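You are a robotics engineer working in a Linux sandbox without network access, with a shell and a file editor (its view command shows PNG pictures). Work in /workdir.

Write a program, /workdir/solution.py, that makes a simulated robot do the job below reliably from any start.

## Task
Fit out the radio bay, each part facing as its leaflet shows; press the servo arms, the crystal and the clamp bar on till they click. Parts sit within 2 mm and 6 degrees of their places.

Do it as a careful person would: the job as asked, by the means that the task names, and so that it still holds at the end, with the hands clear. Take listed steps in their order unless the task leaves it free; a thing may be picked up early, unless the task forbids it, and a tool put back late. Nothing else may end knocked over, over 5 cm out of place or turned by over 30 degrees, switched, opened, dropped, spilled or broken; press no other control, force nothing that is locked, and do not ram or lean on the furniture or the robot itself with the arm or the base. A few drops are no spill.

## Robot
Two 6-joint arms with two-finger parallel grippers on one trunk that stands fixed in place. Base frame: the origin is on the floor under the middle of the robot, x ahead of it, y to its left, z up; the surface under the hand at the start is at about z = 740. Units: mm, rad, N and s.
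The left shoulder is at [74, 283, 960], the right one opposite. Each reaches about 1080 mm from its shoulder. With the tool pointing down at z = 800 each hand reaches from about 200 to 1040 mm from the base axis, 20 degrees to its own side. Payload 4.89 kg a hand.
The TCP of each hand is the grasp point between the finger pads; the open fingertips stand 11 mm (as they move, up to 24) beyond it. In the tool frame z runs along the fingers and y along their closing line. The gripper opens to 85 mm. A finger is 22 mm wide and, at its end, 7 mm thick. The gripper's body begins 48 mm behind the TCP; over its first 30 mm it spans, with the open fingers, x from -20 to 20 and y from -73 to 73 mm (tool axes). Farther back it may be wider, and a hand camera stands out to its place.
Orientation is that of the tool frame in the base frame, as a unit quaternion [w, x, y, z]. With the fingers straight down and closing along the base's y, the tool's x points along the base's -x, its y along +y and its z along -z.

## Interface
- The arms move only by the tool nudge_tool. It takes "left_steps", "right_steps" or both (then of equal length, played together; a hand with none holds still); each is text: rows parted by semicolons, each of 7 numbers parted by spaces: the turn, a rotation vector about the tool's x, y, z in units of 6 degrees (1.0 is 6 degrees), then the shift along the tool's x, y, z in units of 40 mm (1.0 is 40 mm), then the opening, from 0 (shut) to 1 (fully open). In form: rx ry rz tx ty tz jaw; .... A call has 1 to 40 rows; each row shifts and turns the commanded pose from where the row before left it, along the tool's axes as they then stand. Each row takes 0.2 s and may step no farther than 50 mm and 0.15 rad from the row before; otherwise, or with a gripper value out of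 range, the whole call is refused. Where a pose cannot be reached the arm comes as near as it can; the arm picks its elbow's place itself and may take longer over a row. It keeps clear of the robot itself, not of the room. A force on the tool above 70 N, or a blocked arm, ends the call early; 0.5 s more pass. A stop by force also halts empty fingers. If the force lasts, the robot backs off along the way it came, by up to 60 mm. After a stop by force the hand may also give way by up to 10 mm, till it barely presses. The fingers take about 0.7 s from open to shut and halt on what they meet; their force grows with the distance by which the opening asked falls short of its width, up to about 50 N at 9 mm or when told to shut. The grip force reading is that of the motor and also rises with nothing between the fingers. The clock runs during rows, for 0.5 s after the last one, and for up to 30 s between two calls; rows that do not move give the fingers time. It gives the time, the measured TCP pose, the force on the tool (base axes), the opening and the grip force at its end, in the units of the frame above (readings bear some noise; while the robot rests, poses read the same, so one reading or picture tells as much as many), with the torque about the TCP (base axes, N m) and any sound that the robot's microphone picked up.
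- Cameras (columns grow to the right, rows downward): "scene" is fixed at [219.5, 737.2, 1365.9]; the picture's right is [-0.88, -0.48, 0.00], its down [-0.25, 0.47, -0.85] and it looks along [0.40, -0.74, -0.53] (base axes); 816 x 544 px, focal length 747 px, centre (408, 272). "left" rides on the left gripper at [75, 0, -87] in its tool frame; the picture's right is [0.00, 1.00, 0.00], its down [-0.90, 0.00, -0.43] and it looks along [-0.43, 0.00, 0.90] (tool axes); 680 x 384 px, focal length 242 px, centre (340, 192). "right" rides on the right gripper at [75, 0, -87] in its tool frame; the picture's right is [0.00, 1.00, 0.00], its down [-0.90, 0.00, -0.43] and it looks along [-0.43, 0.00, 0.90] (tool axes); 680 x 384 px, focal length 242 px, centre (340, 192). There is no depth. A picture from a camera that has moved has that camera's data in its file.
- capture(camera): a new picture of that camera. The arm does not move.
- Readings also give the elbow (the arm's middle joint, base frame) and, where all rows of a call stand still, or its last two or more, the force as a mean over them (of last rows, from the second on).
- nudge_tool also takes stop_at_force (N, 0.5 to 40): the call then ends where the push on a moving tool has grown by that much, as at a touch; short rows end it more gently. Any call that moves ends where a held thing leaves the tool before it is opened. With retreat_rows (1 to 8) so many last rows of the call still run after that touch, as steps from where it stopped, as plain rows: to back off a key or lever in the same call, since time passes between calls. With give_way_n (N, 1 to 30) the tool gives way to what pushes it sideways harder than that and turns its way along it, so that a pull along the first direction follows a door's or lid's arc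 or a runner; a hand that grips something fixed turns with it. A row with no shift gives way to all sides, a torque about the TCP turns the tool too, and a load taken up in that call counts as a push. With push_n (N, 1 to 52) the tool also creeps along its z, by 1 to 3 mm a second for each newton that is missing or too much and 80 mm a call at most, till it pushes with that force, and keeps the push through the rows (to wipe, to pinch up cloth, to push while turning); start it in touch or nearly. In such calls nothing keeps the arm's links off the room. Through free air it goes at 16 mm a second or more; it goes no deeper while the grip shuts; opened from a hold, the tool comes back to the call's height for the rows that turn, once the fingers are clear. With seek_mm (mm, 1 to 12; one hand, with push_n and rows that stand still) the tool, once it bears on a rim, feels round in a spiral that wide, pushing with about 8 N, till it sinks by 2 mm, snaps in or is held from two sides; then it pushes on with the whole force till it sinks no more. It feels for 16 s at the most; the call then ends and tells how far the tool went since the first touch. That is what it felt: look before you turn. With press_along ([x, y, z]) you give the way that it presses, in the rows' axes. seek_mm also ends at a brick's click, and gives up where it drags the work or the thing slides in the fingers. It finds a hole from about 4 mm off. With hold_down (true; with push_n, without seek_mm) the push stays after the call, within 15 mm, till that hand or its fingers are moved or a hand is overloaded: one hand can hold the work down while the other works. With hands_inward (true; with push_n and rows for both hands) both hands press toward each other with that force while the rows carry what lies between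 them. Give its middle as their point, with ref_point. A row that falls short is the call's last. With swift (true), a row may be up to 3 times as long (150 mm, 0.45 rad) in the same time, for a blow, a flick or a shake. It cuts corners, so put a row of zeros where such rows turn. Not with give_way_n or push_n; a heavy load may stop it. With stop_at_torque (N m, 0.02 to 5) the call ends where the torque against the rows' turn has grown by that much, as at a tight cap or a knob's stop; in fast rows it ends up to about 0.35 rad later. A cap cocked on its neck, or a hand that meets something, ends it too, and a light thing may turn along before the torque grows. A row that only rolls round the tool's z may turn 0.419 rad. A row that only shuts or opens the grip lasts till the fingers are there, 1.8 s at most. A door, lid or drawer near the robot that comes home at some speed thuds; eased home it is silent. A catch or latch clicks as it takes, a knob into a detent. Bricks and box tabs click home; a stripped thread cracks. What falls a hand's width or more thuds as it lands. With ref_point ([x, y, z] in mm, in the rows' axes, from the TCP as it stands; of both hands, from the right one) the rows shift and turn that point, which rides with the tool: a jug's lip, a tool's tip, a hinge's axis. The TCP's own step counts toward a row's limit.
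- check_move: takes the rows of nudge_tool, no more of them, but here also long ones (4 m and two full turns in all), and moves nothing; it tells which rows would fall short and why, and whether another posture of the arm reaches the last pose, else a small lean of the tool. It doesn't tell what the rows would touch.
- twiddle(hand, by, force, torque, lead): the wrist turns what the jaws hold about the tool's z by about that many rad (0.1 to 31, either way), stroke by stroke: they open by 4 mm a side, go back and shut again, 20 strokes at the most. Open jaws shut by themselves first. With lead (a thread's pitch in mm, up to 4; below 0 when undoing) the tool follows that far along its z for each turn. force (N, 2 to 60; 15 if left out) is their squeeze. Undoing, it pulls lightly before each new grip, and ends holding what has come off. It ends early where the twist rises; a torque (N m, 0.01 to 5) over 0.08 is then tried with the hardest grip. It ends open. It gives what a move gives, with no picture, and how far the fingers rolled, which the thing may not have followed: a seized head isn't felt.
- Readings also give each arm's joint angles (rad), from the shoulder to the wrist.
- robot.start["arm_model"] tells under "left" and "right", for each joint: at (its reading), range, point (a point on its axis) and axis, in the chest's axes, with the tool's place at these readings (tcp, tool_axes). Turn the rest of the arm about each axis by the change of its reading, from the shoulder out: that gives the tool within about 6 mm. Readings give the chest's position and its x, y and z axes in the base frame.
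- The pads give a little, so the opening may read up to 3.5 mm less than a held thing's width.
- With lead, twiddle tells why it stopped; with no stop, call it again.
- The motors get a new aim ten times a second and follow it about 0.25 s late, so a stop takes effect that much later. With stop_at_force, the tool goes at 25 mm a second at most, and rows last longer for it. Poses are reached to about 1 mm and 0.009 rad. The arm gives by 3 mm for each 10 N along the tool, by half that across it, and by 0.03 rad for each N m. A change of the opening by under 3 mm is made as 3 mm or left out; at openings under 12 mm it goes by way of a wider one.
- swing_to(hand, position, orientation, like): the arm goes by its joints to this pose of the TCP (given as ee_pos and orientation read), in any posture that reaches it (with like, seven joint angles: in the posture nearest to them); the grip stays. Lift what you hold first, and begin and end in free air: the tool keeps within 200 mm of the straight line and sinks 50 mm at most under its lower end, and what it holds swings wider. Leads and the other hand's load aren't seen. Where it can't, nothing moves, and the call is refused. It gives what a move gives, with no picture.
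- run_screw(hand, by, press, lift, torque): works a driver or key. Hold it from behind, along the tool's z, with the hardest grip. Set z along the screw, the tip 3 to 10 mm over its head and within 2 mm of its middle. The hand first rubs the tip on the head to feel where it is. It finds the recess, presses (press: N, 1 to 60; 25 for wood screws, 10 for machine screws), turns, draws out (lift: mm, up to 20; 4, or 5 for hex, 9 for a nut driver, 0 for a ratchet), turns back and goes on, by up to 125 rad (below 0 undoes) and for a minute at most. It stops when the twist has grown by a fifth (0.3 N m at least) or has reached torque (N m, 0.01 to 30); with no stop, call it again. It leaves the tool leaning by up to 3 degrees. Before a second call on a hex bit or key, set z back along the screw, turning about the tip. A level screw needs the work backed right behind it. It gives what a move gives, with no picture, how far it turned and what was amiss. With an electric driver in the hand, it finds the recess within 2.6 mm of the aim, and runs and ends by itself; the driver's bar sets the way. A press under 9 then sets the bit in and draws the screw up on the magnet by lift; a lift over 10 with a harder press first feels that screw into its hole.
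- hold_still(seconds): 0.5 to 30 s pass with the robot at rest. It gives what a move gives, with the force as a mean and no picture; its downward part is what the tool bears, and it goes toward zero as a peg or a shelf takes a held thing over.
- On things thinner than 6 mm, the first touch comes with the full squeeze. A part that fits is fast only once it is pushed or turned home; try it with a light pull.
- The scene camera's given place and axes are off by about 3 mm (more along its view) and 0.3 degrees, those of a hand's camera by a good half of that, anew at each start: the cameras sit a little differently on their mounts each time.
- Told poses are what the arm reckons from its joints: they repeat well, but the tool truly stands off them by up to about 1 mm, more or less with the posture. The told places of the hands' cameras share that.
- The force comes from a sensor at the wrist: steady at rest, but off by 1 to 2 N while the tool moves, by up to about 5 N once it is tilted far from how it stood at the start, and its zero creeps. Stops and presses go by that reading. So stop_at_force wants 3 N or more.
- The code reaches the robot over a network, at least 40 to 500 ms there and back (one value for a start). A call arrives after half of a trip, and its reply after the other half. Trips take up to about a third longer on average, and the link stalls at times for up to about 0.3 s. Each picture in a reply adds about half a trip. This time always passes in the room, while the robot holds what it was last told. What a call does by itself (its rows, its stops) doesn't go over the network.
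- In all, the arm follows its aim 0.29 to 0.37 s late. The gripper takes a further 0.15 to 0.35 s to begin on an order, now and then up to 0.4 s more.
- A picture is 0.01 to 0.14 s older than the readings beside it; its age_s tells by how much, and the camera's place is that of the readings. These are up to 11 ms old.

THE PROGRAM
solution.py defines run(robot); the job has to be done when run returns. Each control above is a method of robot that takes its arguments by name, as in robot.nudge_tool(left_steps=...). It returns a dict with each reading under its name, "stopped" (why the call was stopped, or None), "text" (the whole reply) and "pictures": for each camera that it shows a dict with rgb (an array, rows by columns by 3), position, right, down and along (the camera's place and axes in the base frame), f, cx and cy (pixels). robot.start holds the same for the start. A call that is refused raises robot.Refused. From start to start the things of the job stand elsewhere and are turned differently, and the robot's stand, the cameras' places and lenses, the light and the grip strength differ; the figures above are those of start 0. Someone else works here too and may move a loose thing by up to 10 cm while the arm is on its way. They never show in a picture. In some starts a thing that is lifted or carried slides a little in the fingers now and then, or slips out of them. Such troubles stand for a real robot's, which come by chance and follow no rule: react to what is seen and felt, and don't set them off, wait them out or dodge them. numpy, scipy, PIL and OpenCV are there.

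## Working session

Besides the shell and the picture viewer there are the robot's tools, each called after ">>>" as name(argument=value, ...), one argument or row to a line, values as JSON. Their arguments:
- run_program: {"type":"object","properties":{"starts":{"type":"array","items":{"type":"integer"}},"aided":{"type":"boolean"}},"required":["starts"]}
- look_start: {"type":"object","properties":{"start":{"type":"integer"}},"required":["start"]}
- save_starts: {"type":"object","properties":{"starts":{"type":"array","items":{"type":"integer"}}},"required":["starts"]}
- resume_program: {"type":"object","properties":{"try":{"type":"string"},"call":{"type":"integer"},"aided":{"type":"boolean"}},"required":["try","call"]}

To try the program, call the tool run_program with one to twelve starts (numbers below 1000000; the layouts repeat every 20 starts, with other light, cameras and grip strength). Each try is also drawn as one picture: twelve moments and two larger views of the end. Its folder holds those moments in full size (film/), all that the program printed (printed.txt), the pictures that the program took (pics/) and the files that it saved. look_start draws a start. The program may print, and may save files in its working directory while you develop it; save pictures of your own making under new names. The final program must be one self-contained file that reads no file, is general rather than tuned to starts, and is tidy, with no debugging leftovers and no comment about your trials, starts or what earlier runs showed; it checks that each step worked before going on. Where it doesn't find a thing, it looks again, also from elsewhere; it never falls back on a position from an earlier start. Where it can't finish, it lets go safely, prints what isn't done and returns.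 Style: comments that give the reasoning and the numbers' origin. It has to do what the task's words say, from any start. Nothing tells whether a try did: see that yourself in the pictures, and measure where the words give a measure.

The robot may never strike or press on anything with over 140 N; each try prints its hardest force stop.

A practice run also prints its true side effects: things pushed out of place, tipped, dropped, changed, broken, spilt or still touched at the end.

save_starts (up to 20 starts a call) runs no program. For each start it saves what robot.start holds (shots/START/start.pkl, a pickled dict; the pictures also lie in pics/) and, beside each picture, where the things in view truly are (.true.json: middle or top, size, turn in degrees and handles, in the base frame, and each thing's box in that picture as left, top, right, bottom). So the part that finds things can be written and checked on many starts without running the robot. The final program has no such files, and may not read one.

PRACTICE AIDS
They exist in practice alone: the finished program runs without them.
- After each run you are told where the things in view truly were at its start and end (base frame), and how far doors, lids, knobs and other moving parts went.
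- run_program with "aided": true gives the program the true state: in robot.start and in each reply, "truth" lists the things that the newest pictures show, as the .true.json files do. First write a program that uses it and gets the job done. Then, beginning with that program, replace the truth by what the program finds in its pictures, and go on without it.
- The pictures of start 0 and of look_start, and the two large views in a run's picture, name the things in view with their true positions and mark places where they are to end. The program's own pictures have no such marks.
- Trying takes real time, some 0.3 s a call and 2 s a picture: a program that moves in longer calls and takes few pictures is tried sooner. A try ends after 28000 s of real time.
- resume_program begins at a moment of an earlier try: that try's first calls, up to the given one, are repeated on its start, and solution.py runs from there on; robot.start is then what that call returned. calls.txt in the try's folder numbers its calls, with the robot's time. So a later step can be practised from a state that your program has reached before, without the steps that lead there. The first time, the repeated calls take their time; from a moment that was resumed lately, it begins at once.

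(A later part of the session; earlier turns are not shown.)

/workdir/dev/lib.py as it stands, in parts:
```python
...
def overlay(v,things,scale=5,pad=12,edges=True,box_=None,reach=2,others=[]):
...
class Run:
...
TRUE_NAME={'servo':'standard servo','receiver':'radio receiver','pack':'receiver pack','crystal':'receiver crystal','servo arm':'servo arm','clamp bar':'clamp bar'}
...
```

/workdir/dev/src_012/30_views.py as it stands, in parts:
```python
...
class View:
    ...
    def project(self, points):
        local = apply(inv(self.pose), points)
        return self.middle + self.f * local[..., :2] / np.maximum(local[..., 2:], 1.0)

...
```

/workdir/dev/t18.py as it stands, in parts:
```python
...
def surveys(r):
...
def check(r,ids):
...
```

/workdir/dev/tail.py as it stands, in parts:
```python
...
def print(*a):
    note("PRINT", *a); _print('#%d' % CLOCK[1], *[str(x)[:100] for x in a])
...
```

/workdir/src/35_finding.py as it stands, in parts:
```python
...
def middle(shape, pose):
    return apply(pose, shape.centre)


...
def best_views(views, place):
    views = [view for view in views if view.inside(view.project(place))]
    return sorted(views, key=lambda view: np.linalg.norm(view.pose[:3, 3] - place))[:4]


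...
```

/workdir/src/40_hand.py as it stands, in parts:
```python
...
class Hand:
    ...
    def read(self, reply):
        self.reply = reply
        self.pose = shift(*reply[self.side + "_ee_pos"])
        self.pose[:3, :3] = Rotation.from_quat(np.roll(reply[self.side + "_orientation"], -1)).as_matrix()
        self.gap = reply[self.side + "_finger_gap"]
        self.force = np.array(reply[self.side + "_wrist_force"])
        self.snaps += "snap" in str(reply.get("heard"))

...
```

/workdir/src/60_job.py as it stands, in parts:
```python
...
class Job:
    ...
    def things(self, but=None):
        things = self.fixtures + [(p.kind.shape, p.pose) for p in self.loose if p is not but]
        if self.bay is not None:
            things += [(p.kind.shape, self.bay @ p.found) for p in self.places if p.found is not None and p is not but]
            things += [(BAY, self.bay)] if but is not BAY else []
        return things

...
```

```bash
cd /workdir && cat src/60_job.py
```

```text
# ------------------------------------------------------------------------------------------------
# The job
# ------------------------------------------------------------------------------------------------

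# Where each hand looks from: x, y to its own side, z, lean toward the leaflet, yaw. The first
# three see the whole table and stay high enough over a leaflet that isn't found yet; the others
# look from elsewhere, and closer, for what is still missing.
STATIONS = [(470, 205, 985, 0, 0), (730, 205, 985, 0, 0), (560, 150, 1000, 35, 0)]
MORE_STATIONS = [(340, 300, 930, 0, 0), (560, 330, 930, 0, -40), (800, 300, 930, 0, -70), (780, 40, 960, 0, 0),
                 (600, 0, 930, 0, 40), (400, 40, 930, 0, 0)]
ATTEMPTS = 8  # for each place


@dataclass(eq=False)
class Part:
    kind: Kind
    pose: np.ndarray


class Job:
    def __init__(self, robot):
        self.hands = [Hand(robot, "left"), Hand(robot, "right")]
        self.places = leaflet_steps()
        self.bay = None
        self.fixtures, self.fences, self.loose = [], [(TRUNK, np.eye(4))], []
        self.hand = None  # the one at work; the other is parked
        self.part = self.move = None  # what it carries, and by which plan
        self.gripped = self.held = None  # that part's pose in the tool: as it was taken, and now

    # ---- What is known

    def things(self, but=None):
        things = self.fixtures + [(p.kind.shape, p.pose) for p in self.loose if p is not but]
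        if self.bay is not None:
            things += [(p.kind.shape, self.bay @ p.found) for p in self.places if p.found is not None and p is not but]
            things += [(BAY, self.bay)] if but is not BAY else []
        return things

    def scene(self, view, but):
        """The things that a view may show besides one, with the carried part where it now is."""
        if self.part:
            self.part.pose = view.tool @ self.held
        return self.things(but)

    def seat(self, place):
        return self.bay @ (place.host.found @ place.seat if place.host else place.seat)

    def offset(self, place, pose):
        """Shift and turn of a part from its seat."""
        return min((twist(inv(self.seat(place) @ turn(z=yaw)) @ pose) for yaw in place.kind.yaws), key=lambda six: abs(six[5]))

    def load(self):
        return (self.part.kind.shape, self.held) if self.part else None

    def planner(self, part, place):
        return Planner(self.hands, part.kind, self.seat(place), self.things(part) + self.fences)

    # ---- Getting about

    def use(self, hand):
        """Parks the other arm, high up at its own side."""
        for other in self.hands:
            park = shift(450, 450 * other.sign, 1050) @ DOWN
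            if other is not hand and apart(other.aim, park)[0] > 20:
                self.travel(other, park)
        self.hand = hand

    def route(self, hand, poses):
        """Straight legs through these poses, above everything. The hand turns as its joints would,
        so that the wrist never runs into the end of its range."""
        path, gap, things = [], max(hand.jaw, hand.gap), self.things(self.part) + self.fences
        for a, b in zip(poses, poses[1:]):
            first, last = hand.solve(a, -0.02), hand.solve(b)
            if first is None or last is None:
                return None
            count = int(max(apart(a, b)[0] / 40, np.degrees(np.abs(last - first).max()) / 7)) + 1
            for share in np.arange(1, count) / count:
                pose = hand.chain(first + share * (last - first))[0]
                pose[:3, 3] = a[:3, 3] + share * (b[:3, 3] - a[:3, 3])
                path.append(raised(pose, gap, self.load()))
            path.append(b)
        balls = np.vstack([finger_balls(round(gap)), BODY])
        for pose in path:
            joints = hand.solve(pose, -0.02)
            if joints is None or not is_clear(np.vstack([moved(pose, balls), hand.limb(pose, joints)]), things):
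                return None
        return path

    def travel(self, hand, goal):
        """Up, and over to a pose that is above everything. If something is in the way, the hand
        goes round it on the robot's side, or higher."""
        start = raised(hand.aim, max(hand.jaw, hand.gap), self.load())
        for rise, limit in product((0, 70), (np.inf, 700, 600, 500)):
            corners = [shift(min(0, limit - pose[0, 3]), 0, rise) @ pose for pose in (start, goal)]
            path = self.route(hand, [start, *corners, goal])
            if path:
                path = [hand.aim, start, *path]
                return hand.go([pose for a, b in zip(path, path[1:]) if max(apart(a, b)) > 0.01 for pose in between(a, b, 48)])
        raise Mishap("there is no clear way for the %s hand" % hand.side)

    # ---- Looking

    def survey(self, stations):
        """Looks over the table with both hands and finds everything anew."""
        self.bay, self.loose, views = None, [], []
        del self.fixtures[1:]  # only the leaflet stands high enough to be in the way
        for hand in sorted(self.hands, key=lambda hand: hand is not self.hand):
            self.use(hand)
            hand.jaw, own = OPEN, []
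            for x, y, z, lean, yaw in stations:
                station = shift(x, 35 + y * hand.sign, z) @ turn(z=yaw * hand.sign) @ turn(y=-lean) @ DOWN
                if can_stand(hand, station, OPEN, self.things() + self.fences):
                    self.travel(hand, station)
                    own.append(hand.look())
            if hand.mount is MOUNT:
                hand.calibrate(own)
            views += own
        self.find_all(views)

    def find_all(self, views):
        self.fixtures = [(LEAFLET, find_leaflet([view for view in views if view.pose[0, 3] > 430]))]
        self.bay = next(iter(find(views, bay_kind, 1, self.things())), None)
        if self.bay is None:
            raise Mishap("the bay isn't found")
        for pose in find(views, tray_kind, 1, self.things()):
            self.fixtures.append((TRAY, pose))
            self.fences[1:] = [(BEYOND_TRAY, shift(*pose[:3, 3]))]
        for pose in find(views, board_kind, 1, self.things()):
            self.read_board(views, pose)
        for kind in (bar, servo, receiver, pack, crystal, arm):
            count = sum(p.kind is kind and p.found is None for p in self.places) - sum(p.kind is kind for p in self.loose)
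            self.loose += [Part(kind, pose) for pose in find(views, kind, count, self.things())]

    def read_board(self, views, pose):
        """The board looks the same end for end; the arms on its pegs and the bar tell how it lies."""
        homes = [(arm, shift(x, 0, 19.9)) for x in PEG_XS] + [(bar, shift(BLOCK_X, 0, 18.1))]
        trials = []
        for board in (pose, pose @ turn(z=180)):
            things = self.things() + [(BOARD, board)]
            found = [(kind, *track(views, kind.shape, board @ home, things, 4, 4)) for kind, home in homes]
            trials.append(((board, found), sum(mark for _, _, mark in found)))
        board, found = best(trials)[0]
        self.fixtures.append((BOARD, board))
        self.loose += [Part(kind, at) for kind, at, mark in found if mark > 0.2]

    def sight_part(self, part, views):
        """Corrects a loose part's pose by close views. Tells whether it is about where it was."""
        shape, things, was = part.kind.shape, self.things(part), part.pose
        pose, mark = track(views, shape, was, things)
        turned = track(views, shape, spun(shape, pose, 180), things)
        trials = [(pose, mark), (turned[0], turned[1] - 0.05)]  # a new reading has to be clearly better
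        if best(trials)[1] < SURE:
            other = locate(views, part.kind, middle(shape, was)[:2], things)
            trials += [(other[0], other[1] - 0.15), propped(views, shape, pose, things)]
        part.pose = best(trials)[0]
        note("sight", part.kind.name, [t[1] for t in trials], twist(inv(was) @ part.pose))
        if quality(views[-1:], shape, part.pose, things) < LIKELY:
            raise Mishap("the %s isn't where it was" % part.kind.name)
        distance, angle = apart(was, part.pose)
        return distance < 8 and angle < 12

    def sight_bay(self, view, place):
        """Corrects the bay's pose by a view, most exactly at one place. Tells how far it was off."""
        was, trials = self.bay, []
        for guess in (was, search([view], BAY, [was], [110, 110, 0, 0, 0, 25], rounds=6)[0]):
            if not trials or max(apart(guess, was)) > 4:
                self.bay = guess
                trials.append(track([view], BAY, guess, self.scene(view, BAY), 4, 2))
        self.bay, mark = best(trials)
        if mark < LIKELY:
            self.bay = was
            raise Mishap("the bay isn't where it was")
        # With height and tilt free, the outline fits best, but the camera judges distance to 2 mm
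        # only. So the bay is then slid along the line of sight to the place till it stands on the table.
        free, _ = fit([view], BAY, self.bay, [2, 2, 2, 0.3, 0.3, 1], self.scene(view, BAY), (4, 2.5, 2, 2))
        rim = apply(inv(self.bay) @ self.seat(place), [0, 0, place.kind.entry])
        self.bay = shift(*view.on_level(view.project(apply(free, rim)), TABLE + rim[2])) @ turn(z=heading(free[:3, 0])) @ shift(*-rim)
        note("bay", [t[1] for t in trials], twist(inv(was) @ self.bay))
        return np.linalg.norm(apply(self.bay, BAY.corners) - apply(was, BAY.corners), axis=1).max()

    def sight_held(self, view, lifted=True):
        """Corrects the pose of the part in the fingers. One view can't tell a shift along the pads
        from one in height. But while the part still stands, its height is known, and once it is
        lifted, it slides downward only. An arm can also roll on its round hub, by up to 13 degrees,
        where a blade meets the pad."""
        self.check_grip()
        kind, view = self.part.kind, view.shaded()
        pose, things = view.tool @ self.gripped, self.things(self.part)
        slack = [0.3, 0.4, 2.5, 0.3, 0.6] if lifted else [1.0, 0.4, 0.2, 0.3, 0.7]
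        guesses = [pose] + [shift(z=-z) @ pose for z in (3, 6, 9) if lifted and z < kind.shape.high[2] / 2]
        guesses += [spun(kind.shape, pose, roll) for roll in (-9, 9) if kind is arm]
        trials = []
        for guess in guesses:
            found, _ = fit([view], kind.shape, guess, slack + [4 if kind is arm else 0.4], things, (4, 2.5, 2, 2), levelled(view.tool))
            trials.append((found, quality([view], kind.shape, found, things) - 0.03 * bool(trials)))
        self.held = inv(view.tool) @ best(trials)[0]
        note("held", [t[1] for t in trials], middle(kind.shape, self.held) - middle(kind.shape, self.gripped), rotvec(self.held @ inv(self.gripped)))

    def sight_work(self, place):
        """Measures the carried part, the bay and the part's host in one picture, so that the errors
        of camera and arm cancel. Tells how far the bay was off."""
        view = self.hand.look()
        self.sight_held(view)
        off, host = self.sight_bay(view, place), place.host
        if host:  # it has nearly a millimetre of play in its own place
            pose, _ = fit([view], host.kind.shape, self.bay @ host.found, [0.7, 0.7, 0, 0, 0, 0.7], self.scene(view, host), (4, 2.5, 2, 2))
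            host.found = inv(self.bay) @ pose
        return off

    def inspect(self, part, place):
        """Measures a part that was left in a place. Tells whether it sits and faces as it should,
        by the task's limits less what the measuring can be off."""
        self.hand.grip(60)
        view, shape = self.hand.look(), part.kind.shape
        home = inv(self.bay) @ part.pose
        self.sight_bay(view, place)
        view, things = view.shaded(), self.things(part)
        guesses = [spun(shape, self.bay @ home, yaw) for yaw in ((0, -10, 10) if part.kind is arm else (0,))]
        fits = [fit([view], shape, guess, [1, 1, 0.3, 1, 1, 4], things, (5, 3, 2, 2))[0] for guess in guesses]
        part.pose, mark = best([(pose, quality([view], shape, pose, things)) for pose in fits])
        facing = len(part.kind.yaws) > 1 or mark > quality([view], shape, spun(shape, part.pose, 180), things)
        off = self.offset(place, part.pose)
        note("place", part.kind.name, mark, facing, off)
        return mark > LIKELY and facing and np.linalg.norm(off[:3]) < 1.8 and np.linalg.norm(off[3:5]) < 4, off[5]

    # ---- Handling

    def holds(self, width):
        """The pads give by up to 3.5 mm."""
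        return -3.5 < self.hand.gap - width < 1.5

    def check_grip(self):
        if not self.holds(self.move.hold.width):
            raise Mishap("the %s has slipped" % self.part.kind.name)

    def take(self, part, place):
        """Looks at a part from above everything and again from close by, since it may have been
        moved meanwhile, and lifts it."""
        for _ in range(4):
            self.move = move = self.planner(part, place).plan(part.pose)
            if move is None:
                raise Mishap("there is no way to take the %s" % part.kind.name)
            hand = move.hand
            note("plan", part.kind.name, hand.side, move.final, move.gap, part.pose[:3, 3], (part.pose @ move.grasp)[:3, 2], move.goal[:3, 3])
            self.use(hand)
            hand.jaw = move.gap
            self.travel(hand, backed(part.pose @ move.grasp, move.gap))
            views = [hand.look()]
            if self.sight_part(part, views):
                hand.move(part.pose @ move.grasp @ shift(z=-35), stop_at_force=8)
                if self.sight_part(part, views + [hand.look()]):
                    break
        else:
            raise Mishap("the %s doesn't stay put" % part.kind.name)
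        tool = part.pose @ move.grasp
        hand.go(between(hand.aim, tool @ shift(z=-28)) + [tool], stop_at_force=6)
        hand.grip(0)
        if not self.holds(move.hold.width):
            hand.grip(max(move.gap, hand.gap + 6))
            raise Mishap("the fingers have missed the %s" % part.kind.name)
        self.part, self.held = part, inv(hand.pose) @ part.pose
        self.held[1, 3] = inv(move.grasp)[1, 3]  # the fingers have centred it
        if move.final:
            self.gripped = self.held
            self.sight_held(hand.look(), lifted=False)
            self.gripped = self.held
        hand.move(shift(z=15) @ hand.aim, step=8)
        self.check_grip()

    def back_off(self):
        self.hand.move(backed(self.hand.pose @ shift(z=-30), self.hand.jaw))

    def let_go(self, pose):
        self.hand.grip(max(self.move.gap - 2, self.hand.gap + 4))
        self.part.pose, self.part = pose, None
        self.back_off()

    def set_down(self, goal):
        """The last stretch goes by feel, as the part may have slid."""
        hand, tool = self.hand, goal @ inv(self.held)
        self.travel(hand, raised(tool, hand.gap, self.load()))
        hand.move(shift(z=15) @ tool, stop_at_force=8)
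        hand.lower(shift(z=-5) @ tool, 4)
        self.let_go(goal)

    def tool_over(self, place, height):
        return shift(z=height) @ self.seat(place) @ self.move.goal @ inv(self.held)

    def hover(self, place):
        """Brings the part just over the rim of its place, by a look from above everything and one
        from close by."""
        hand, entry = self.hand, place.kind.entry
        for _ in range(4):
            self.travel(hand, raised(self.tool_over(place, entry + 6), hand.gap, self.load()))
            if self.sight_work(place) < 12:
                hand.move(self.tool_over(place, entry + 6), stop_at_force=6)
                if self.sight_work(place) < 5:
                    return hand.move(self.tool_over(place, entry + 3), stop_at_force=6)
        raise Mishap("the bay doesn't stay put")

    def is_in(self, place):
        """Whether the carried part is past the rim, which holds it up by 3.5 mm at the least."""
        self.sight_work(place)
        off = self.offset(place, self.hand.pose @ self.held)
        note("in?", off, self.hand.force)
        return off[2] < max(2.3, place.kind.entry / 2) and np.linalg.norm(off[:2]) < 3

    def insert(self, place, snaps):
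        """Lowers the part into its place, giving way to the chamfers; on the rim it feels round."""
        hand = self.hand
        for _ in range(3):
            self.hover(place)
            touched = hand.lower(self.tool_over(place, -2), 10, give_way_n=2)
            if hand.snaps > snaps or self.is_in(place):
                return
            if touched:
                hand.push(10, seek_mm=4)
                if hand.snaps > snaps or self.is_in(place):
                    return
            hand.move(shift(z=place.kind.entry + 3) @ hand.pose)
        raise Mishap("the %s doesn't go in" % place.kind.name)

    def straighten(self, part, place):
        """Turns an arm on its shaft, which is possible only before the click."""
        hand, grasp = self.hand, self.move.grasp
        pose = flattened(part.pose, self.seat(place))
        hand.jaw = self.move.gap
        hand.move(pose @ grasp @ shift(z=-15), stop_at_force=6)
        hand.move(pose @ grasp, stop_at_force=6)
        hand.grip(0)
        part.pose = spun(ARM, pose, -self.offset(place, pose)[5])
        hand.follow(between(hand.aim, part.pose @ grasp), 2)
        hand.grip(self.move.gap)
        self.back_off()

    def press(self, part):
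        """Presses on a part's top, harder and harder till a click is heard. Between the pads it
        would slide from some 25 N on, so the shut fingertips do it."""
        hand, snaps = self.hand, self.hand.snaps
        hand.grip(0)
        top = apply(part.pose, [0, 0, part.kind.shape.high[2]])
        tips = shift(*top - hand.aim[:3, 3]) @ hand.aim @ shift(z=-fingertip(0))
        hand.move(shift(z=6) @ tips, stop_at_force=6)
        hand.lower(shift(z=-3) @ tips, 5)
        for force in (20, 30, 40, 52):
            if hand.snaps == snaps:
                hand.push(force)
                note("pushed", force, hand.force, hand.pose[2, 3], hand.snaps > snaps)
        self.back_off()

    def install(self, place):
        hand, part, kind, snaps = self.hand, self.part, place.kind, self.hand.snaps
        sits, yaw = False, 0.0
        try:
            self.insert(place, snaps)
            self.let_go(self.seat(place) @ self.move.goal)
            sits, yaw = self.inspect(part, place)
            for _ in range(3):
                if kind is arm and sits and abs(yaw) > 2.5 and hand.snaps == snaps:
                    self.straighten(part, place)
                    sits, yaw = self.inspect(part, place)
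            if kind.clicks and sits and abs(yaw) < 4 and hand.snaps == snaps:
                self.press(part)
                sits, yaw = self.inspect(part, place)
        finally:  # what has clicked stays: pulling at it would lift what it sits on
            good = sits and abs(yaw) < 5
            if hand.snaps > snaps if kind.clicks else good:
                place.found = inv(self.bay) @ (flattened(part.pose, self.seat(place)) if good else self.seat(place))
                place.checked = good
                self.loose.remove(part)
        if place.found is None:
            raise Mishap("the %s isn't home" % kind.name)

    def fill(self, place):
        """Moves a part, by way of the table if it has to be turned or handed over, into a place."""
        parts = [part for part in self.loose if part.kind is place.kind]
        if not parts:
            raise Mishap("no %s is found" % place.kind.name)
        moves = [self.planner(part, place).plan(part.pose) for part in parts]
        part = max(zip(parts, moves), key=lambda pair: (pair[1] is not None, bool(pair[1] and pair[1].final)))[0]
        for _ in range(6):
            self.take(part, place)
            if self.move.final:
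                return self.install(place)
            self.set_down(self.move.goal)
        raise Mishap("the %s can't be brought upright" % place.kind.name)

    def recover(self, place):
        """Frees the hand after a mishap: what it still holds goes down on free table, or failing
        that, on what is under it."""
        hand = self.hand
        if self.part and hand.gap > 3 and place.found is None:
            with suppress(Mishap):
                pose = hand.pose @ self.held
                for goal in self.planner(self.part, place).landings(hand, pose, levelled(pose), inv(self.held), self.move.gap):
                    return self.set_down(goal)
            if self.part and hand.gap > 3:
                hand.lower(shift(z=TABLE - lowest(hand.pose, hand.gap, self.load())) @ hand.pose, 4)
        with suppress(Mishap):
            if self.part:
                self.let_go(self.part.pose)
            elif lowest(hand.pose, hand.gap) < CRUISE - 5:
                self.back_off()

    def work(self):
        fresh = False
        for place in self.places:
            for attempt in range(ATTEMPTS):
                try:
                    if not fresh:
                        self.survey(STATIONS + (MORE_STATIONS if attempt > 1 else []))
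                        note("survey", [(p.kind.name, p.pose[:3, 3].round().tolist(), upward(p.pose).tolist()) for p in self.loose])
                    fresh = True
                    self.fill(place)
                except Mishap as mishap:
                    print("Trouble with a %s: %s." % (place.kind.name, mishap))
                    self.recover(place)
                    fresh = False
                if place.found is not None:
                    break
            else:
                return


def run(robot):
    job = Job(robot)
    job.work()
    with suppress(Mishap):
        job.use(None)
    missing = [place.kind.name for place in job.places if not place.checked]
    print("Not done: " + ", ".join(missing) if missing else "The radio bay is fitted out.")
```

```bash
cd /workdir && cat dev/t18.py dev/two.sh dev/lib.py dev/sub.py dev/t11.py dev/both.sh dev/snap.py; ls runs | tail -20
```

```text
# reruns find_all on every logged survey and compares the loose parts with the truth
exec(open('/workdir/dev/lib.py').read())
def surveys(r):
    snap_job(r,[k for k,l in enumerate(r.log) if l[0]=='capture'][1]); G=[]; last=None
    for i in sorted(r.S):
        by=r.S[i]['by']
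        if by=='survey':
            if last!='survey' or any(l.startswith('#%d '%G[-1][-1]) and (' survey ' in l or 'PRINT' in l) for l in r.notes): G.append([])
            G[-1].append(i)
        last=by
    return G
def check(r,ids):
    j,_=snap_job(r,ids[-1]); V=[r.view(i) for i in ids]; j.loose=[]; j.bay=None; j.part=None; t0=time.time()
    try: j.find_all(V)
    except Mishap as m: return str(m),j,V
    TR={}
    for i in ids:
        for t in r.log[i][2]['truth']: TR[t['name'],tuple(t['centre'])]=t
    out=''
    for kind in (bar,servo,receiver,pack,crystal,arm):
        ps=[p for p in j.loose if p.kind is kind]
        if len(ps)<sum(p.kind is kind and p.found is None for p in j.places): out+=' MISSING-'+kind.name
        for p in ps:
            c=middle(kind.shape,p.pose); ts=[t for t in TR.values() if t['name']==TRUE_NAME[kind.name]]
            t=min(ts,key=lambda t:np.linalg.norm(t['centre']-c)); e=c-t['centre']; tilt=np.degrees(np.arccos(np.clip(p.pose[2,2],-1,1)))
            if np.linalg.norm(e)>2.8 or abs(tilt-t['tilt'])>10: out+=' %s e%s tilt %.0f/%.0f at %s q%.2f;'%(kind.name,e.round(),tilt,t['tilt'],t['centre'],quality(best_views(V,c),kind.shape,p.pose,j.things(p)))
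    return out+' %.0fs'%(time.time()-t0),j,V
if __name__=='__main__' and sys.argv[0].endswith('t18.py'):
  for a in sys.argv[1:]:
    tag,_,sel=a.partition(':'); r=Run(tag)
    for n,ids in enumerate(surveys(r)):
        if not sel or str(n) in sel.split(','): print(tag,n,ids[-1],len(ids),check(r,ids)[0],flush=True)
#!/bin/bash
# usage: two.sh script "args a" "args b"
export OMP_NUM_THREADS=1 OPENBLAS_NUM_THREADS=1
cd /workdir; python $1 $2 > /tmp/a.txt 2>&1 & python $1 $3 > /tmp/b.txt 2>&1; wait; cat /tmp/a.txt /tmp/b.txt
import sys,pickle,glob,json,time; sys.path.insert(0,'/workdir/dev')
for _f in sorted(glob.glob('/workdir/src/[0-9]*.py')): exec(compile(open(_f).read(),_f,'exec'))
from mont import mont
np.set_printoptions(precision=2,suppress=True,linewidth=170)
class FakeRobot:
    def __init__(s,k): s.start=pickle.load(open('/workdir/shots/%d/start.pkl'%k,'rb'))
def wire(im,v,shape,T,scale,col=(0,255,0)):
    px=v.project(apply(T,shape.edges[:,:3]))
    for p in px: cv2.circle(im,tuple(((p+.5)*scale).astype(int)),1,col,-1)
SURV=sorted(glob.glob('/workdir/runs/009_*')+glob.glob('/workdir/runs/010_*'))
def bgr(rgb): return np.ascontiguousarray(rgb[:,:,::-1])
def mkview(side,o,c,white=None,mount=MOUNT):
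    pic=c['pictures'][side]
    tool=camera_pose(pic)@inv(MOUNT); tool[:3,3]=o[side+'_ee_pos']
    v=View(pic,tool@mount,table_colour(pic['rgb']) if white is None else white,tool,o[side+'_finger_gap']); v.rgb=pic['rgb']; v.truth=c.get('truth')
    return v
NAMES={'radio bay':BAY,'standard servo':SERVO,'radio receiver':RECEIVER,'receiver pack':PACK,'servo arm':ARM,'receiver crystal':CRYSTAL,'clamp bar':BAR,'small parts board':BOARD}
def true_pose(t):
    c=t['centre']; n=t['name']
    if n=='receiver crystal' and t['tilt']>45:
        return shift(*c[:2],c[2]+.5)@turn(z=t['yaw'])@turn(y=-t['tilt'])@shift(z=-11.5)
    z={'servo arm':759.9,'clamp bar':758.1}.get(n,740) if t['foot_top_z'][0]<765 else t['foot_top_z'][0]
    return shift(c[0],c[1],z)@turn(z=t['yaw'])
def true_things(truth): return [(t['name'],NAMES[t['name']],true_pose(t)) for t in truth if t['name'] in NAMES]
def overlay(v,things,scale=5,pad=12,edges=True,box_=None,reach=2,others=[]):
    im=cv2.resize(np.ascontiguousarray(v.rgb[:,:,::-1]),None,fx=scale,fy=scale,interpolation=cv2.INTER_CUBIC)
    allp=[]
    for i,(sh,T) in enumerate(things):
        pts,ww_,px,n,a,b=outline(v,sh,T,things[:i]+things[i+1:]+others); allp.append(px)
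        if not len(px): continue
        m,w=find_edges(v,px,n,a,b,reach)
        for p,q,ww in zip(px,px+m[:,None]*n,w):
            cv2.circle(im,tuple(((p+.5)*scale).astype(int)),1,(0,255,0),-1)
            if edges and ww>.3: cv2.circle(im,tuple(((q+.5)*scale).astype(int)),1,(255,0,255),-1)
    allp=np.vstack(allp)
    if box_ is None:
        if not len(allp): return im[:10,:10]
        lo=np.maximum(allp.min(0)-pad,0); hi=allp.max(0)+pad
    else: lo,hi=np.array(box_[:2]),np.array(box_[2:])
    lo=(lo*scale).astype(int); hi=(hi*scale).astype(int)
    return im[lo[1]:hi[1],lo[0]:hi[0]]
TN={'bay':'radio bay','board':'small parts board','tray':'green scrap tray','servo':'standard servo','receiver':'radio receiver','pack':'receiver pack','crystal':'receiver crystal','arm':'servo arm','bar':'clamp bar'}
def load_survey(tag,calib=True):
    d=[x for x in SURV if x[-3:]==tag][0]
    st,log=pickle.load(open(d+'/log.pkl','rb'))
    white={s:table_colour(c['pictures'][s]['rgb']) for n,s,o,c in log if n=='A'}
    mount={}
    for n,s,o,c in log:
        if n=='A':
            v=mkview(s,o,c,white[s]); pose,sh=fit([v],v.fingers[0],v.tool,[1.5,1.5,1.5,.01,.01,.01]); mount[s]=inv(pose)@v.pose if calib else MOUNT
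            load_survey.cal[s]=(twist(inv(v.tool)@pose)[:3],sh)
    V=[mkview(s,o,c,white[s],mount[s]) for n,s,o,c in log]
    TR=list({(t['name'],tuple(t['centre'])):t for t in st['truth']+[t for l in log[:6] for t in l[3]['truth']]}.values())
    return V,TR,log
load_survey.cal={}
class Run:
    def __init__(s,tag):
        s.dir=sorted(glob.glob("/workdir/runs/*%s/log.pkl"%tag))[-1][:-8]
        s.start,s.log=pickle.load(open(s.dir+'/log.pkl','rb')); s.notes=open(s.dir+'/notes.txt').read().split('\n'); s.cal={}
    def reading(s,i):
        while s.log[i][0]=='capture': i-=1
        return s.log[i][2]
    def pic(s,i):
        side=s.log[i][1]['camera']; p=dict(s.log[i][2]['pictures'][side]); p['rgb']=cv2.imdecode(p['rgb'],1); return side,p
    def raw(s,i,white=None,mount=MOUNT):
        side,p=s.pic(i); return mkview(side,s.reading(i),dict(pictures={side:p},truth=s.log[i][2].get('truth')),white,mount)
    def view(s,i):
        side=s.log[i][1]['camera']
        if side not in s.cal:
            ids=[k for k,l in enumerate(s.log) if l[0]=='capture' and l[1]['camera']==side][:3]
            w=s.raw(ids[0]).white; h=Hand.__new__(Hand); h.calibrate([s.raw(k,w) for k in ids]); s.cal[side]=(w,h.mount)
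        return s.raw(i,*s.cal[side])
    def tool(s,i,side):
        h=Hand.__new__(Hand); h.side=side; h.snaps=0; h.read(s.reading(i)); return h
    def show(s,a,b,name=None):
        for i in range(a,min(b,len(s.log))):
            n,kw,r=s.log[i]
            if n=='capture':
                side=kw['camera']; h=s.tool(i,side); out='%d look %s'%(i,side[0])
                ts=[t for t in r.get('truth') or [] if (name or 'zzz') in t['name']]
                if ts:
                    t=min(ts,key=lambda t:np.linalg.norm(t['centre']-h.pose[:3,3])); out+=' true %s yaw %s tilt %s intool %s'%(t['centre'],t['yaw'],t['tilt'],apply(inv(h.pose),t['centre']))
            else:
                side='left' if 'left_steps' in kw else 'right'; h=s.tool(i,side)
                out='%d %s rows %d %s -> %s F %s gap %.1f %s'%(i,side[0],len(kw[side+'_steps'].split(';')),{k[:8]:v for k,v in kw.items() if 'steps' not in k and k!='press_along'},h.pose[:3,3],h.force,h.gap,(r['stopped'] or '')[14:110])
            print(out)
            for l in s.notes:
                if l.startswith('#%d '%i): print('      ',l[:170])
    def crop(s,i,box=(230,110,450,330),scale=2):
        im=bgr(s.pic(i)[1]['rgb'])[box[1]:box[3],box[0]:box[2]]; im=cv2.resize(im,None,fx=scale,fy=scale,interpolation=cv2.INTER_CUBIC)
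        cv2.putText(im,str(i),(3,14),0,.5,(0,255,0),1); return im
TRUE_NAME={'servo':'standard servo','receiver':'radio receiver','pack':'receiver pack','crystal':'receiver crystal','servo arm':'servo arm','clamp bar':'clamp bar'}
def snap_job(r,i):
    """the job as it stood at picture i, and the view"""
    if not hasattr(r,'S'): r.S=pickle.load(open(r.dir+'/snap.pkl','rb'))
    s=r.S[i]; G=globals(); j=Job.__new__(Job); j.places=leaflet_steps(); j.bay=s['bay']
    for p,f in zip(j.places,s['found']): p.found=f
    j.fixtures=[(G[n],p) for n,p in s['fixtures']]; j.fences=[(TRUNK,np.eye(4))]; j.loose=[Part(G[n if n!='kind' else 'arm'],p.copy()) for n,p in s['loose']]
    j.part=None if s['part'] is None else j.loose[s['part']]; j.held=s['held']; j.gripped=s.get('gripped'); j.snap=s
    return j,r.raw(i,s['white'],s['mount'])
def true_near(r,i,name,at):
    ts=[t for t in r.log[i][2].get('truth') or [] if t['name']==TRUE_NAME.get(name,name)]
    return min(ts,key=lambda t:np.linalg.norm(t['centre']-at)) if ts else None
def note(*a): pass
def sub(f,a,b):
    f='/workdir/src/'+[x for x in __import__('os').listdir('/workdir/src') if x.startswith(str(f))][0]
    s=open(f).read(); assert s.count(a)==1,(f,s.count(a),a); open(f,'w').write(s.replace(a,b))
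def swap(f,a,b,new):
    f='/workdir/src/'+[x for x in __import__('os').listdir('/workdir/src') if x.startswith(str(f))][0]
    s=open(f).read(); i=s.index(a); j=s.index(b,i+1) if b else len(s); open(f,'w').write(s[:i]+new+s[j:])
exec(open('/workdir/dev/lib.py').read())
TN={'bay':'radio bay','board':'small parts board','tray':'green scrap tray','servo':'standard servo','receiver':'radio receiver','pack':'receiver pack','crystal':'receiver crystal','arm':'servo arm','bar':'clamp bar'}
def mid(kind,p): return middle(kind.shape,p)
for d in sys.argv[1:]:
    V,TR,log=load_survey(d); V=V[:6]
    things=[(LEAFLET,find_leaflet([V[1],V[3],V[4],V[5]]))]
    out=d[-3:]; t00=time.time()
    for name in ('bay','board','tray','bar','arm','servo','receiver','pack','crystal'):
        kind=dict(bay=bay_kind,board=board_kind,tray=tray_kind,bar=bar,arm=arm,servo=servo,receiver=receiver,pack=pack,crystal=crystal)[name]; t0=time.time()
        tr=[true_pose(t) for t in TR if t['name']==TN[name]]
        if name in('bar','arm'):
            ps=[]
            for x,z in ([(BLOCK_X,18.1)] if name=='bar' else [(x,19.9) for x in PEG_XS]):
                ps.append(max([track(V,kind.shape,board@turn(z=a)@shift(x,0,z),things,4,4) for a in (0,180)],key=lambda t:t[1])[0])
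        else: ps=find(V,kind,3 if name=='servo' else 1,things)
        if name=='board': board=ps[0]
        out+=' |%s'%name
        if len(ps)<len(tr): out+=' MISSING'
        for p in ps:
            T=min(tr,key=lambda T:np.linalg.norm(mid(kind,T)-mid(kind,p))); e=np.linalg.norm(mid(kind,T)-mid(kind,p)); a=apart(T,p)[1]
            if name in('tray','bar','arm','pack','crystal'): a=min(a,apart(T@turn(z=180),p)[1])
            out+=' %.2f'%quality(best_views(V,mid(kind,p)),kind.shape,p,things)+('' if e<3 and a<5 else '(%.0f,%.0f)'%(e,a))
        things+=[(kind.shape,p) for p in ps]
    print(out,'%.0fs'%(time.time()-t00),flush=True)
#!/bin/bash
export OMP_NUM_THREADS=1 OPENBLAS_NUM_THREADS=1
cd /workdir
python $1 100 101 102 103 rt4 105 106 107 108 109 > /tmp/a.txt 2>&1 & python $1 110 111 112 113 114 115 116 117 118 119 > /tmp/b.txt 2>&1; wait; cat /tmp/a.txt /tmp/b.txt
# replays a run with its own solution.py and saves the job's state at each picture
import sys,glob,pickle,cv2,numpy as np
for tag in sys.argv[1:]:
    d=sorted(glob.glob('/workdir/runs/*%s'%tag)); d=[x for x in d if glob.glob(x+'/log.pkl')][-1]
    G={'__name__':'__main__'}; exec(open(d+'/solution.py').read().split('# ---- development only')[0],G); G['note']=lambda *a:None; G['print']=lambda *a:None
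    start,log=pickle.load(open(d+'/log.pkl','rb')); S={}
    names={id(v):k for k,v in G.items() if isinstance(v,(G['Shape'],G['Kind']))}
    class R:
        Refused=KeyError
        def __init__(s): s.start=start; s.i=-1
        def __getattr__(s,name):
            def call(**kw):
                s.i+=1; n,k,r=log[s.i]; assert n==name,(s.i,n,name); r=dict(r)
                if name=='capture':
                    r['pictures']={k:dict(p,rgb=cv2.imdecode(p['rgb'],1)) for k,p in r['pictures'].items()}
                    j=job; m=j.move
                    S[s.i]=dict(by=sys._getframe(2).f_code.co_name,bay=j.bay,found=[p.found for p in j.places],loose=[(names[id(p.kind)],p.pose.copy()) for p in j.loose],
                      fixtures=[(names[id(a)],b) for a,b in j.fixtures],part=j.loose.index(j.part) if j.part in j.loose else None,held=None if j.held is None else j.held.copy(),
                      move=m and dict(grasp=m.grasp,gap=m.gap,goal=m.goal,final=m.final,width=m.hold.width),mount=j.hand.mount,white=j.hand.white)
                return r
            return call
    r=R(); job=G['Job'](r)
    try: job.work()
    except Exception as e: print(tag,repr(e)[:100])
    print(tag,len(S),r.i,len(log),flush=True); pickle.dump(S,open(d+'/snap.pkl','wb'))
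010_start118
010_start119
011_start200
012_start201
012_start202
012_start203
012_start204
012_start205
012_start206
012_start207
012_start208
012_start209
012_start210
013_start202
014_start202
014_start204
014_start207
014_start211
014_start212
014_start213
```

```bash
cd /workdir && time dev/two.sh dev/t18.py "start212" "start207 start204 start209"
```

```text
start212 0 13 6  10s
start212 1 56 6  crystal e[1. 5. 0.] tilt 0/90 at [504.0, 138.0, 751.0] q0.50; 13s
start212 2 235 6  crystal e[ 1.  0. -0.] tilt 62/90 at [500.0, 138.0, 751.0] q0.66; 10s
start212 3 281 18  18s
start212 4 329 18  crystal e[-1. -7.  1.] tilt 90/90 at [424.0, 199.0, 743.0] q0.63; 18s
start207 0 13 6  13s
start207 1 227 6  10s
start204 0 13 6  servo e[ 0.  0. -9.] tilt 171/0 at [876.0, 182.0, 762.0] q0.64; 15s
start204 1 189 6  servo arm e[-0.  1.  1.] tilt 16/0 at [719.0, -166.0, 803.0] q0.72; 14s
start204 2 248 6  9s
start209 0 13 6  crystal e[-4.  8. -3.] tilt 53/70 at [586.0, 209.0, 748.0] q0.63; 16s
start209 1 164 6  15s
real	1m34.644s
user	2m42.656s
sys	0m1.196s
```

```bash
cd /workdir && cat > dev/t19.py <<'E'
# shows the survey views of one part: python dev/t19.py start212 1 crystal [k]
import sys; args=sys.argv[1:]; sys.argv=['x']
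exec(open('/workdir/dev/t18.py').read())
r=Run(args[0]); ids=surveys(r)[int(args[1])]; kind=globals()[args[2]]
out,j,V=check(r,ids); print(out)
TR={}
for i in ids:
    for t in r.log[i][2]['truth']: TR[t['name'],tuple(t['centre'])]=t
ims=[]
for p in j.loose:
    if p.kind is kind:
        c=middle(kind.shape,p.pose); t=min([t for t in TR.values() if t['name']==TRUE_NAME[kind.name]],key=lambda t:np.linalg.norm(t['centre']-c))
        print(c,p.pose[:3,:3].round(2).tolist(),t)
        for v in best_views(V,c):
            px=v.project(c); R=int(kind.shape.radius*v.f/np.linalg.norm(v.pose[:3,3]-c)*2+8)
            if (px<R).any(): R=int(px.min())
            im=overlay(v,[(kind.shape,p.pose)],scale=max(2,140//R),box_=(px[0]-R,px[1]-R,px[0]+R,px[1]+R),others=j.things(p),edges=False)
            ims.append(cv2.resize(im,(280,280)))
while len(ims)%4: ims.append(ims[0]*0)
cv2.imwrite('/workdir/dev/m1.png',np.vstack([np.hstack(ims[k:k+4]) for k in range(0,len(ims),4)]))
E
python dev/t19.py start212 1 crystal; cp dev/m1.png dev/m2.png;  python dev/t19.py start204 0 servo
```

```text
 crystal e[1. 5. 0.] tilt 0/90 at [504.0, 138.0, 751.0] q0.50; 12s
[505.35 142.89 751.4 ] [[-0.21, 0.98, -0.0], [-0.98, -0.21, -0.0], [-0.0, 0.0, 1.0]] {'name': 'receiver crystal', 'centre': [504.0, 138.0, 751.0], 'size': [7.0, 14.0, 23.0], 'yaw': -101.0, 'tilt': 90, 'foot_top_z': [748.0, 755.0]}
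 servo e[ 0.  0. -9.] tilt 171/0 at [876.0, 182.0, 762.0] q0.64; 14s
[671.84 240.01 762.5 ] [[0.92, -0.39, 0.0], [0.39, 0.92, 0.0], [-0.0, -0.0, 1.0]] {'name': 'standard servo', 'centre': [673.0, 241.0, 762.0], 'size': [20.0, 54.0, 45.0], 'yaw': 23.0, 'tilt': 0, 'foot_top_z': [740.0, 785.0]}
[668.76 128.   762.5 ] [[-0.44, 0.9, 0.0], [-0.9, -0.44, -0.0], [-0.0, -0.0, 1.0]] {'name': 'standard servo', 'centre': [669.0, 128.0, 762.0], 'size': [20.0, 54.0, 45.0], 'yaw': -116.0, 'tilt': 0, 'foot_top_z': [740.0, 785.0]}
[876.01 182.13 753.04] [[0.0, 0.99, 0.16], [1.0, 0.0, -0.01], [-0.01, 0.16, -0.99]] {'name': 'standard servo', 'centre': [876.0, 182.0, 762.0], 'size': [20.0, 54.0, 45.0], 'yaw': 89.0, 'tilt': 0, 'foot_top_z': [740.0, 785.0]}
```

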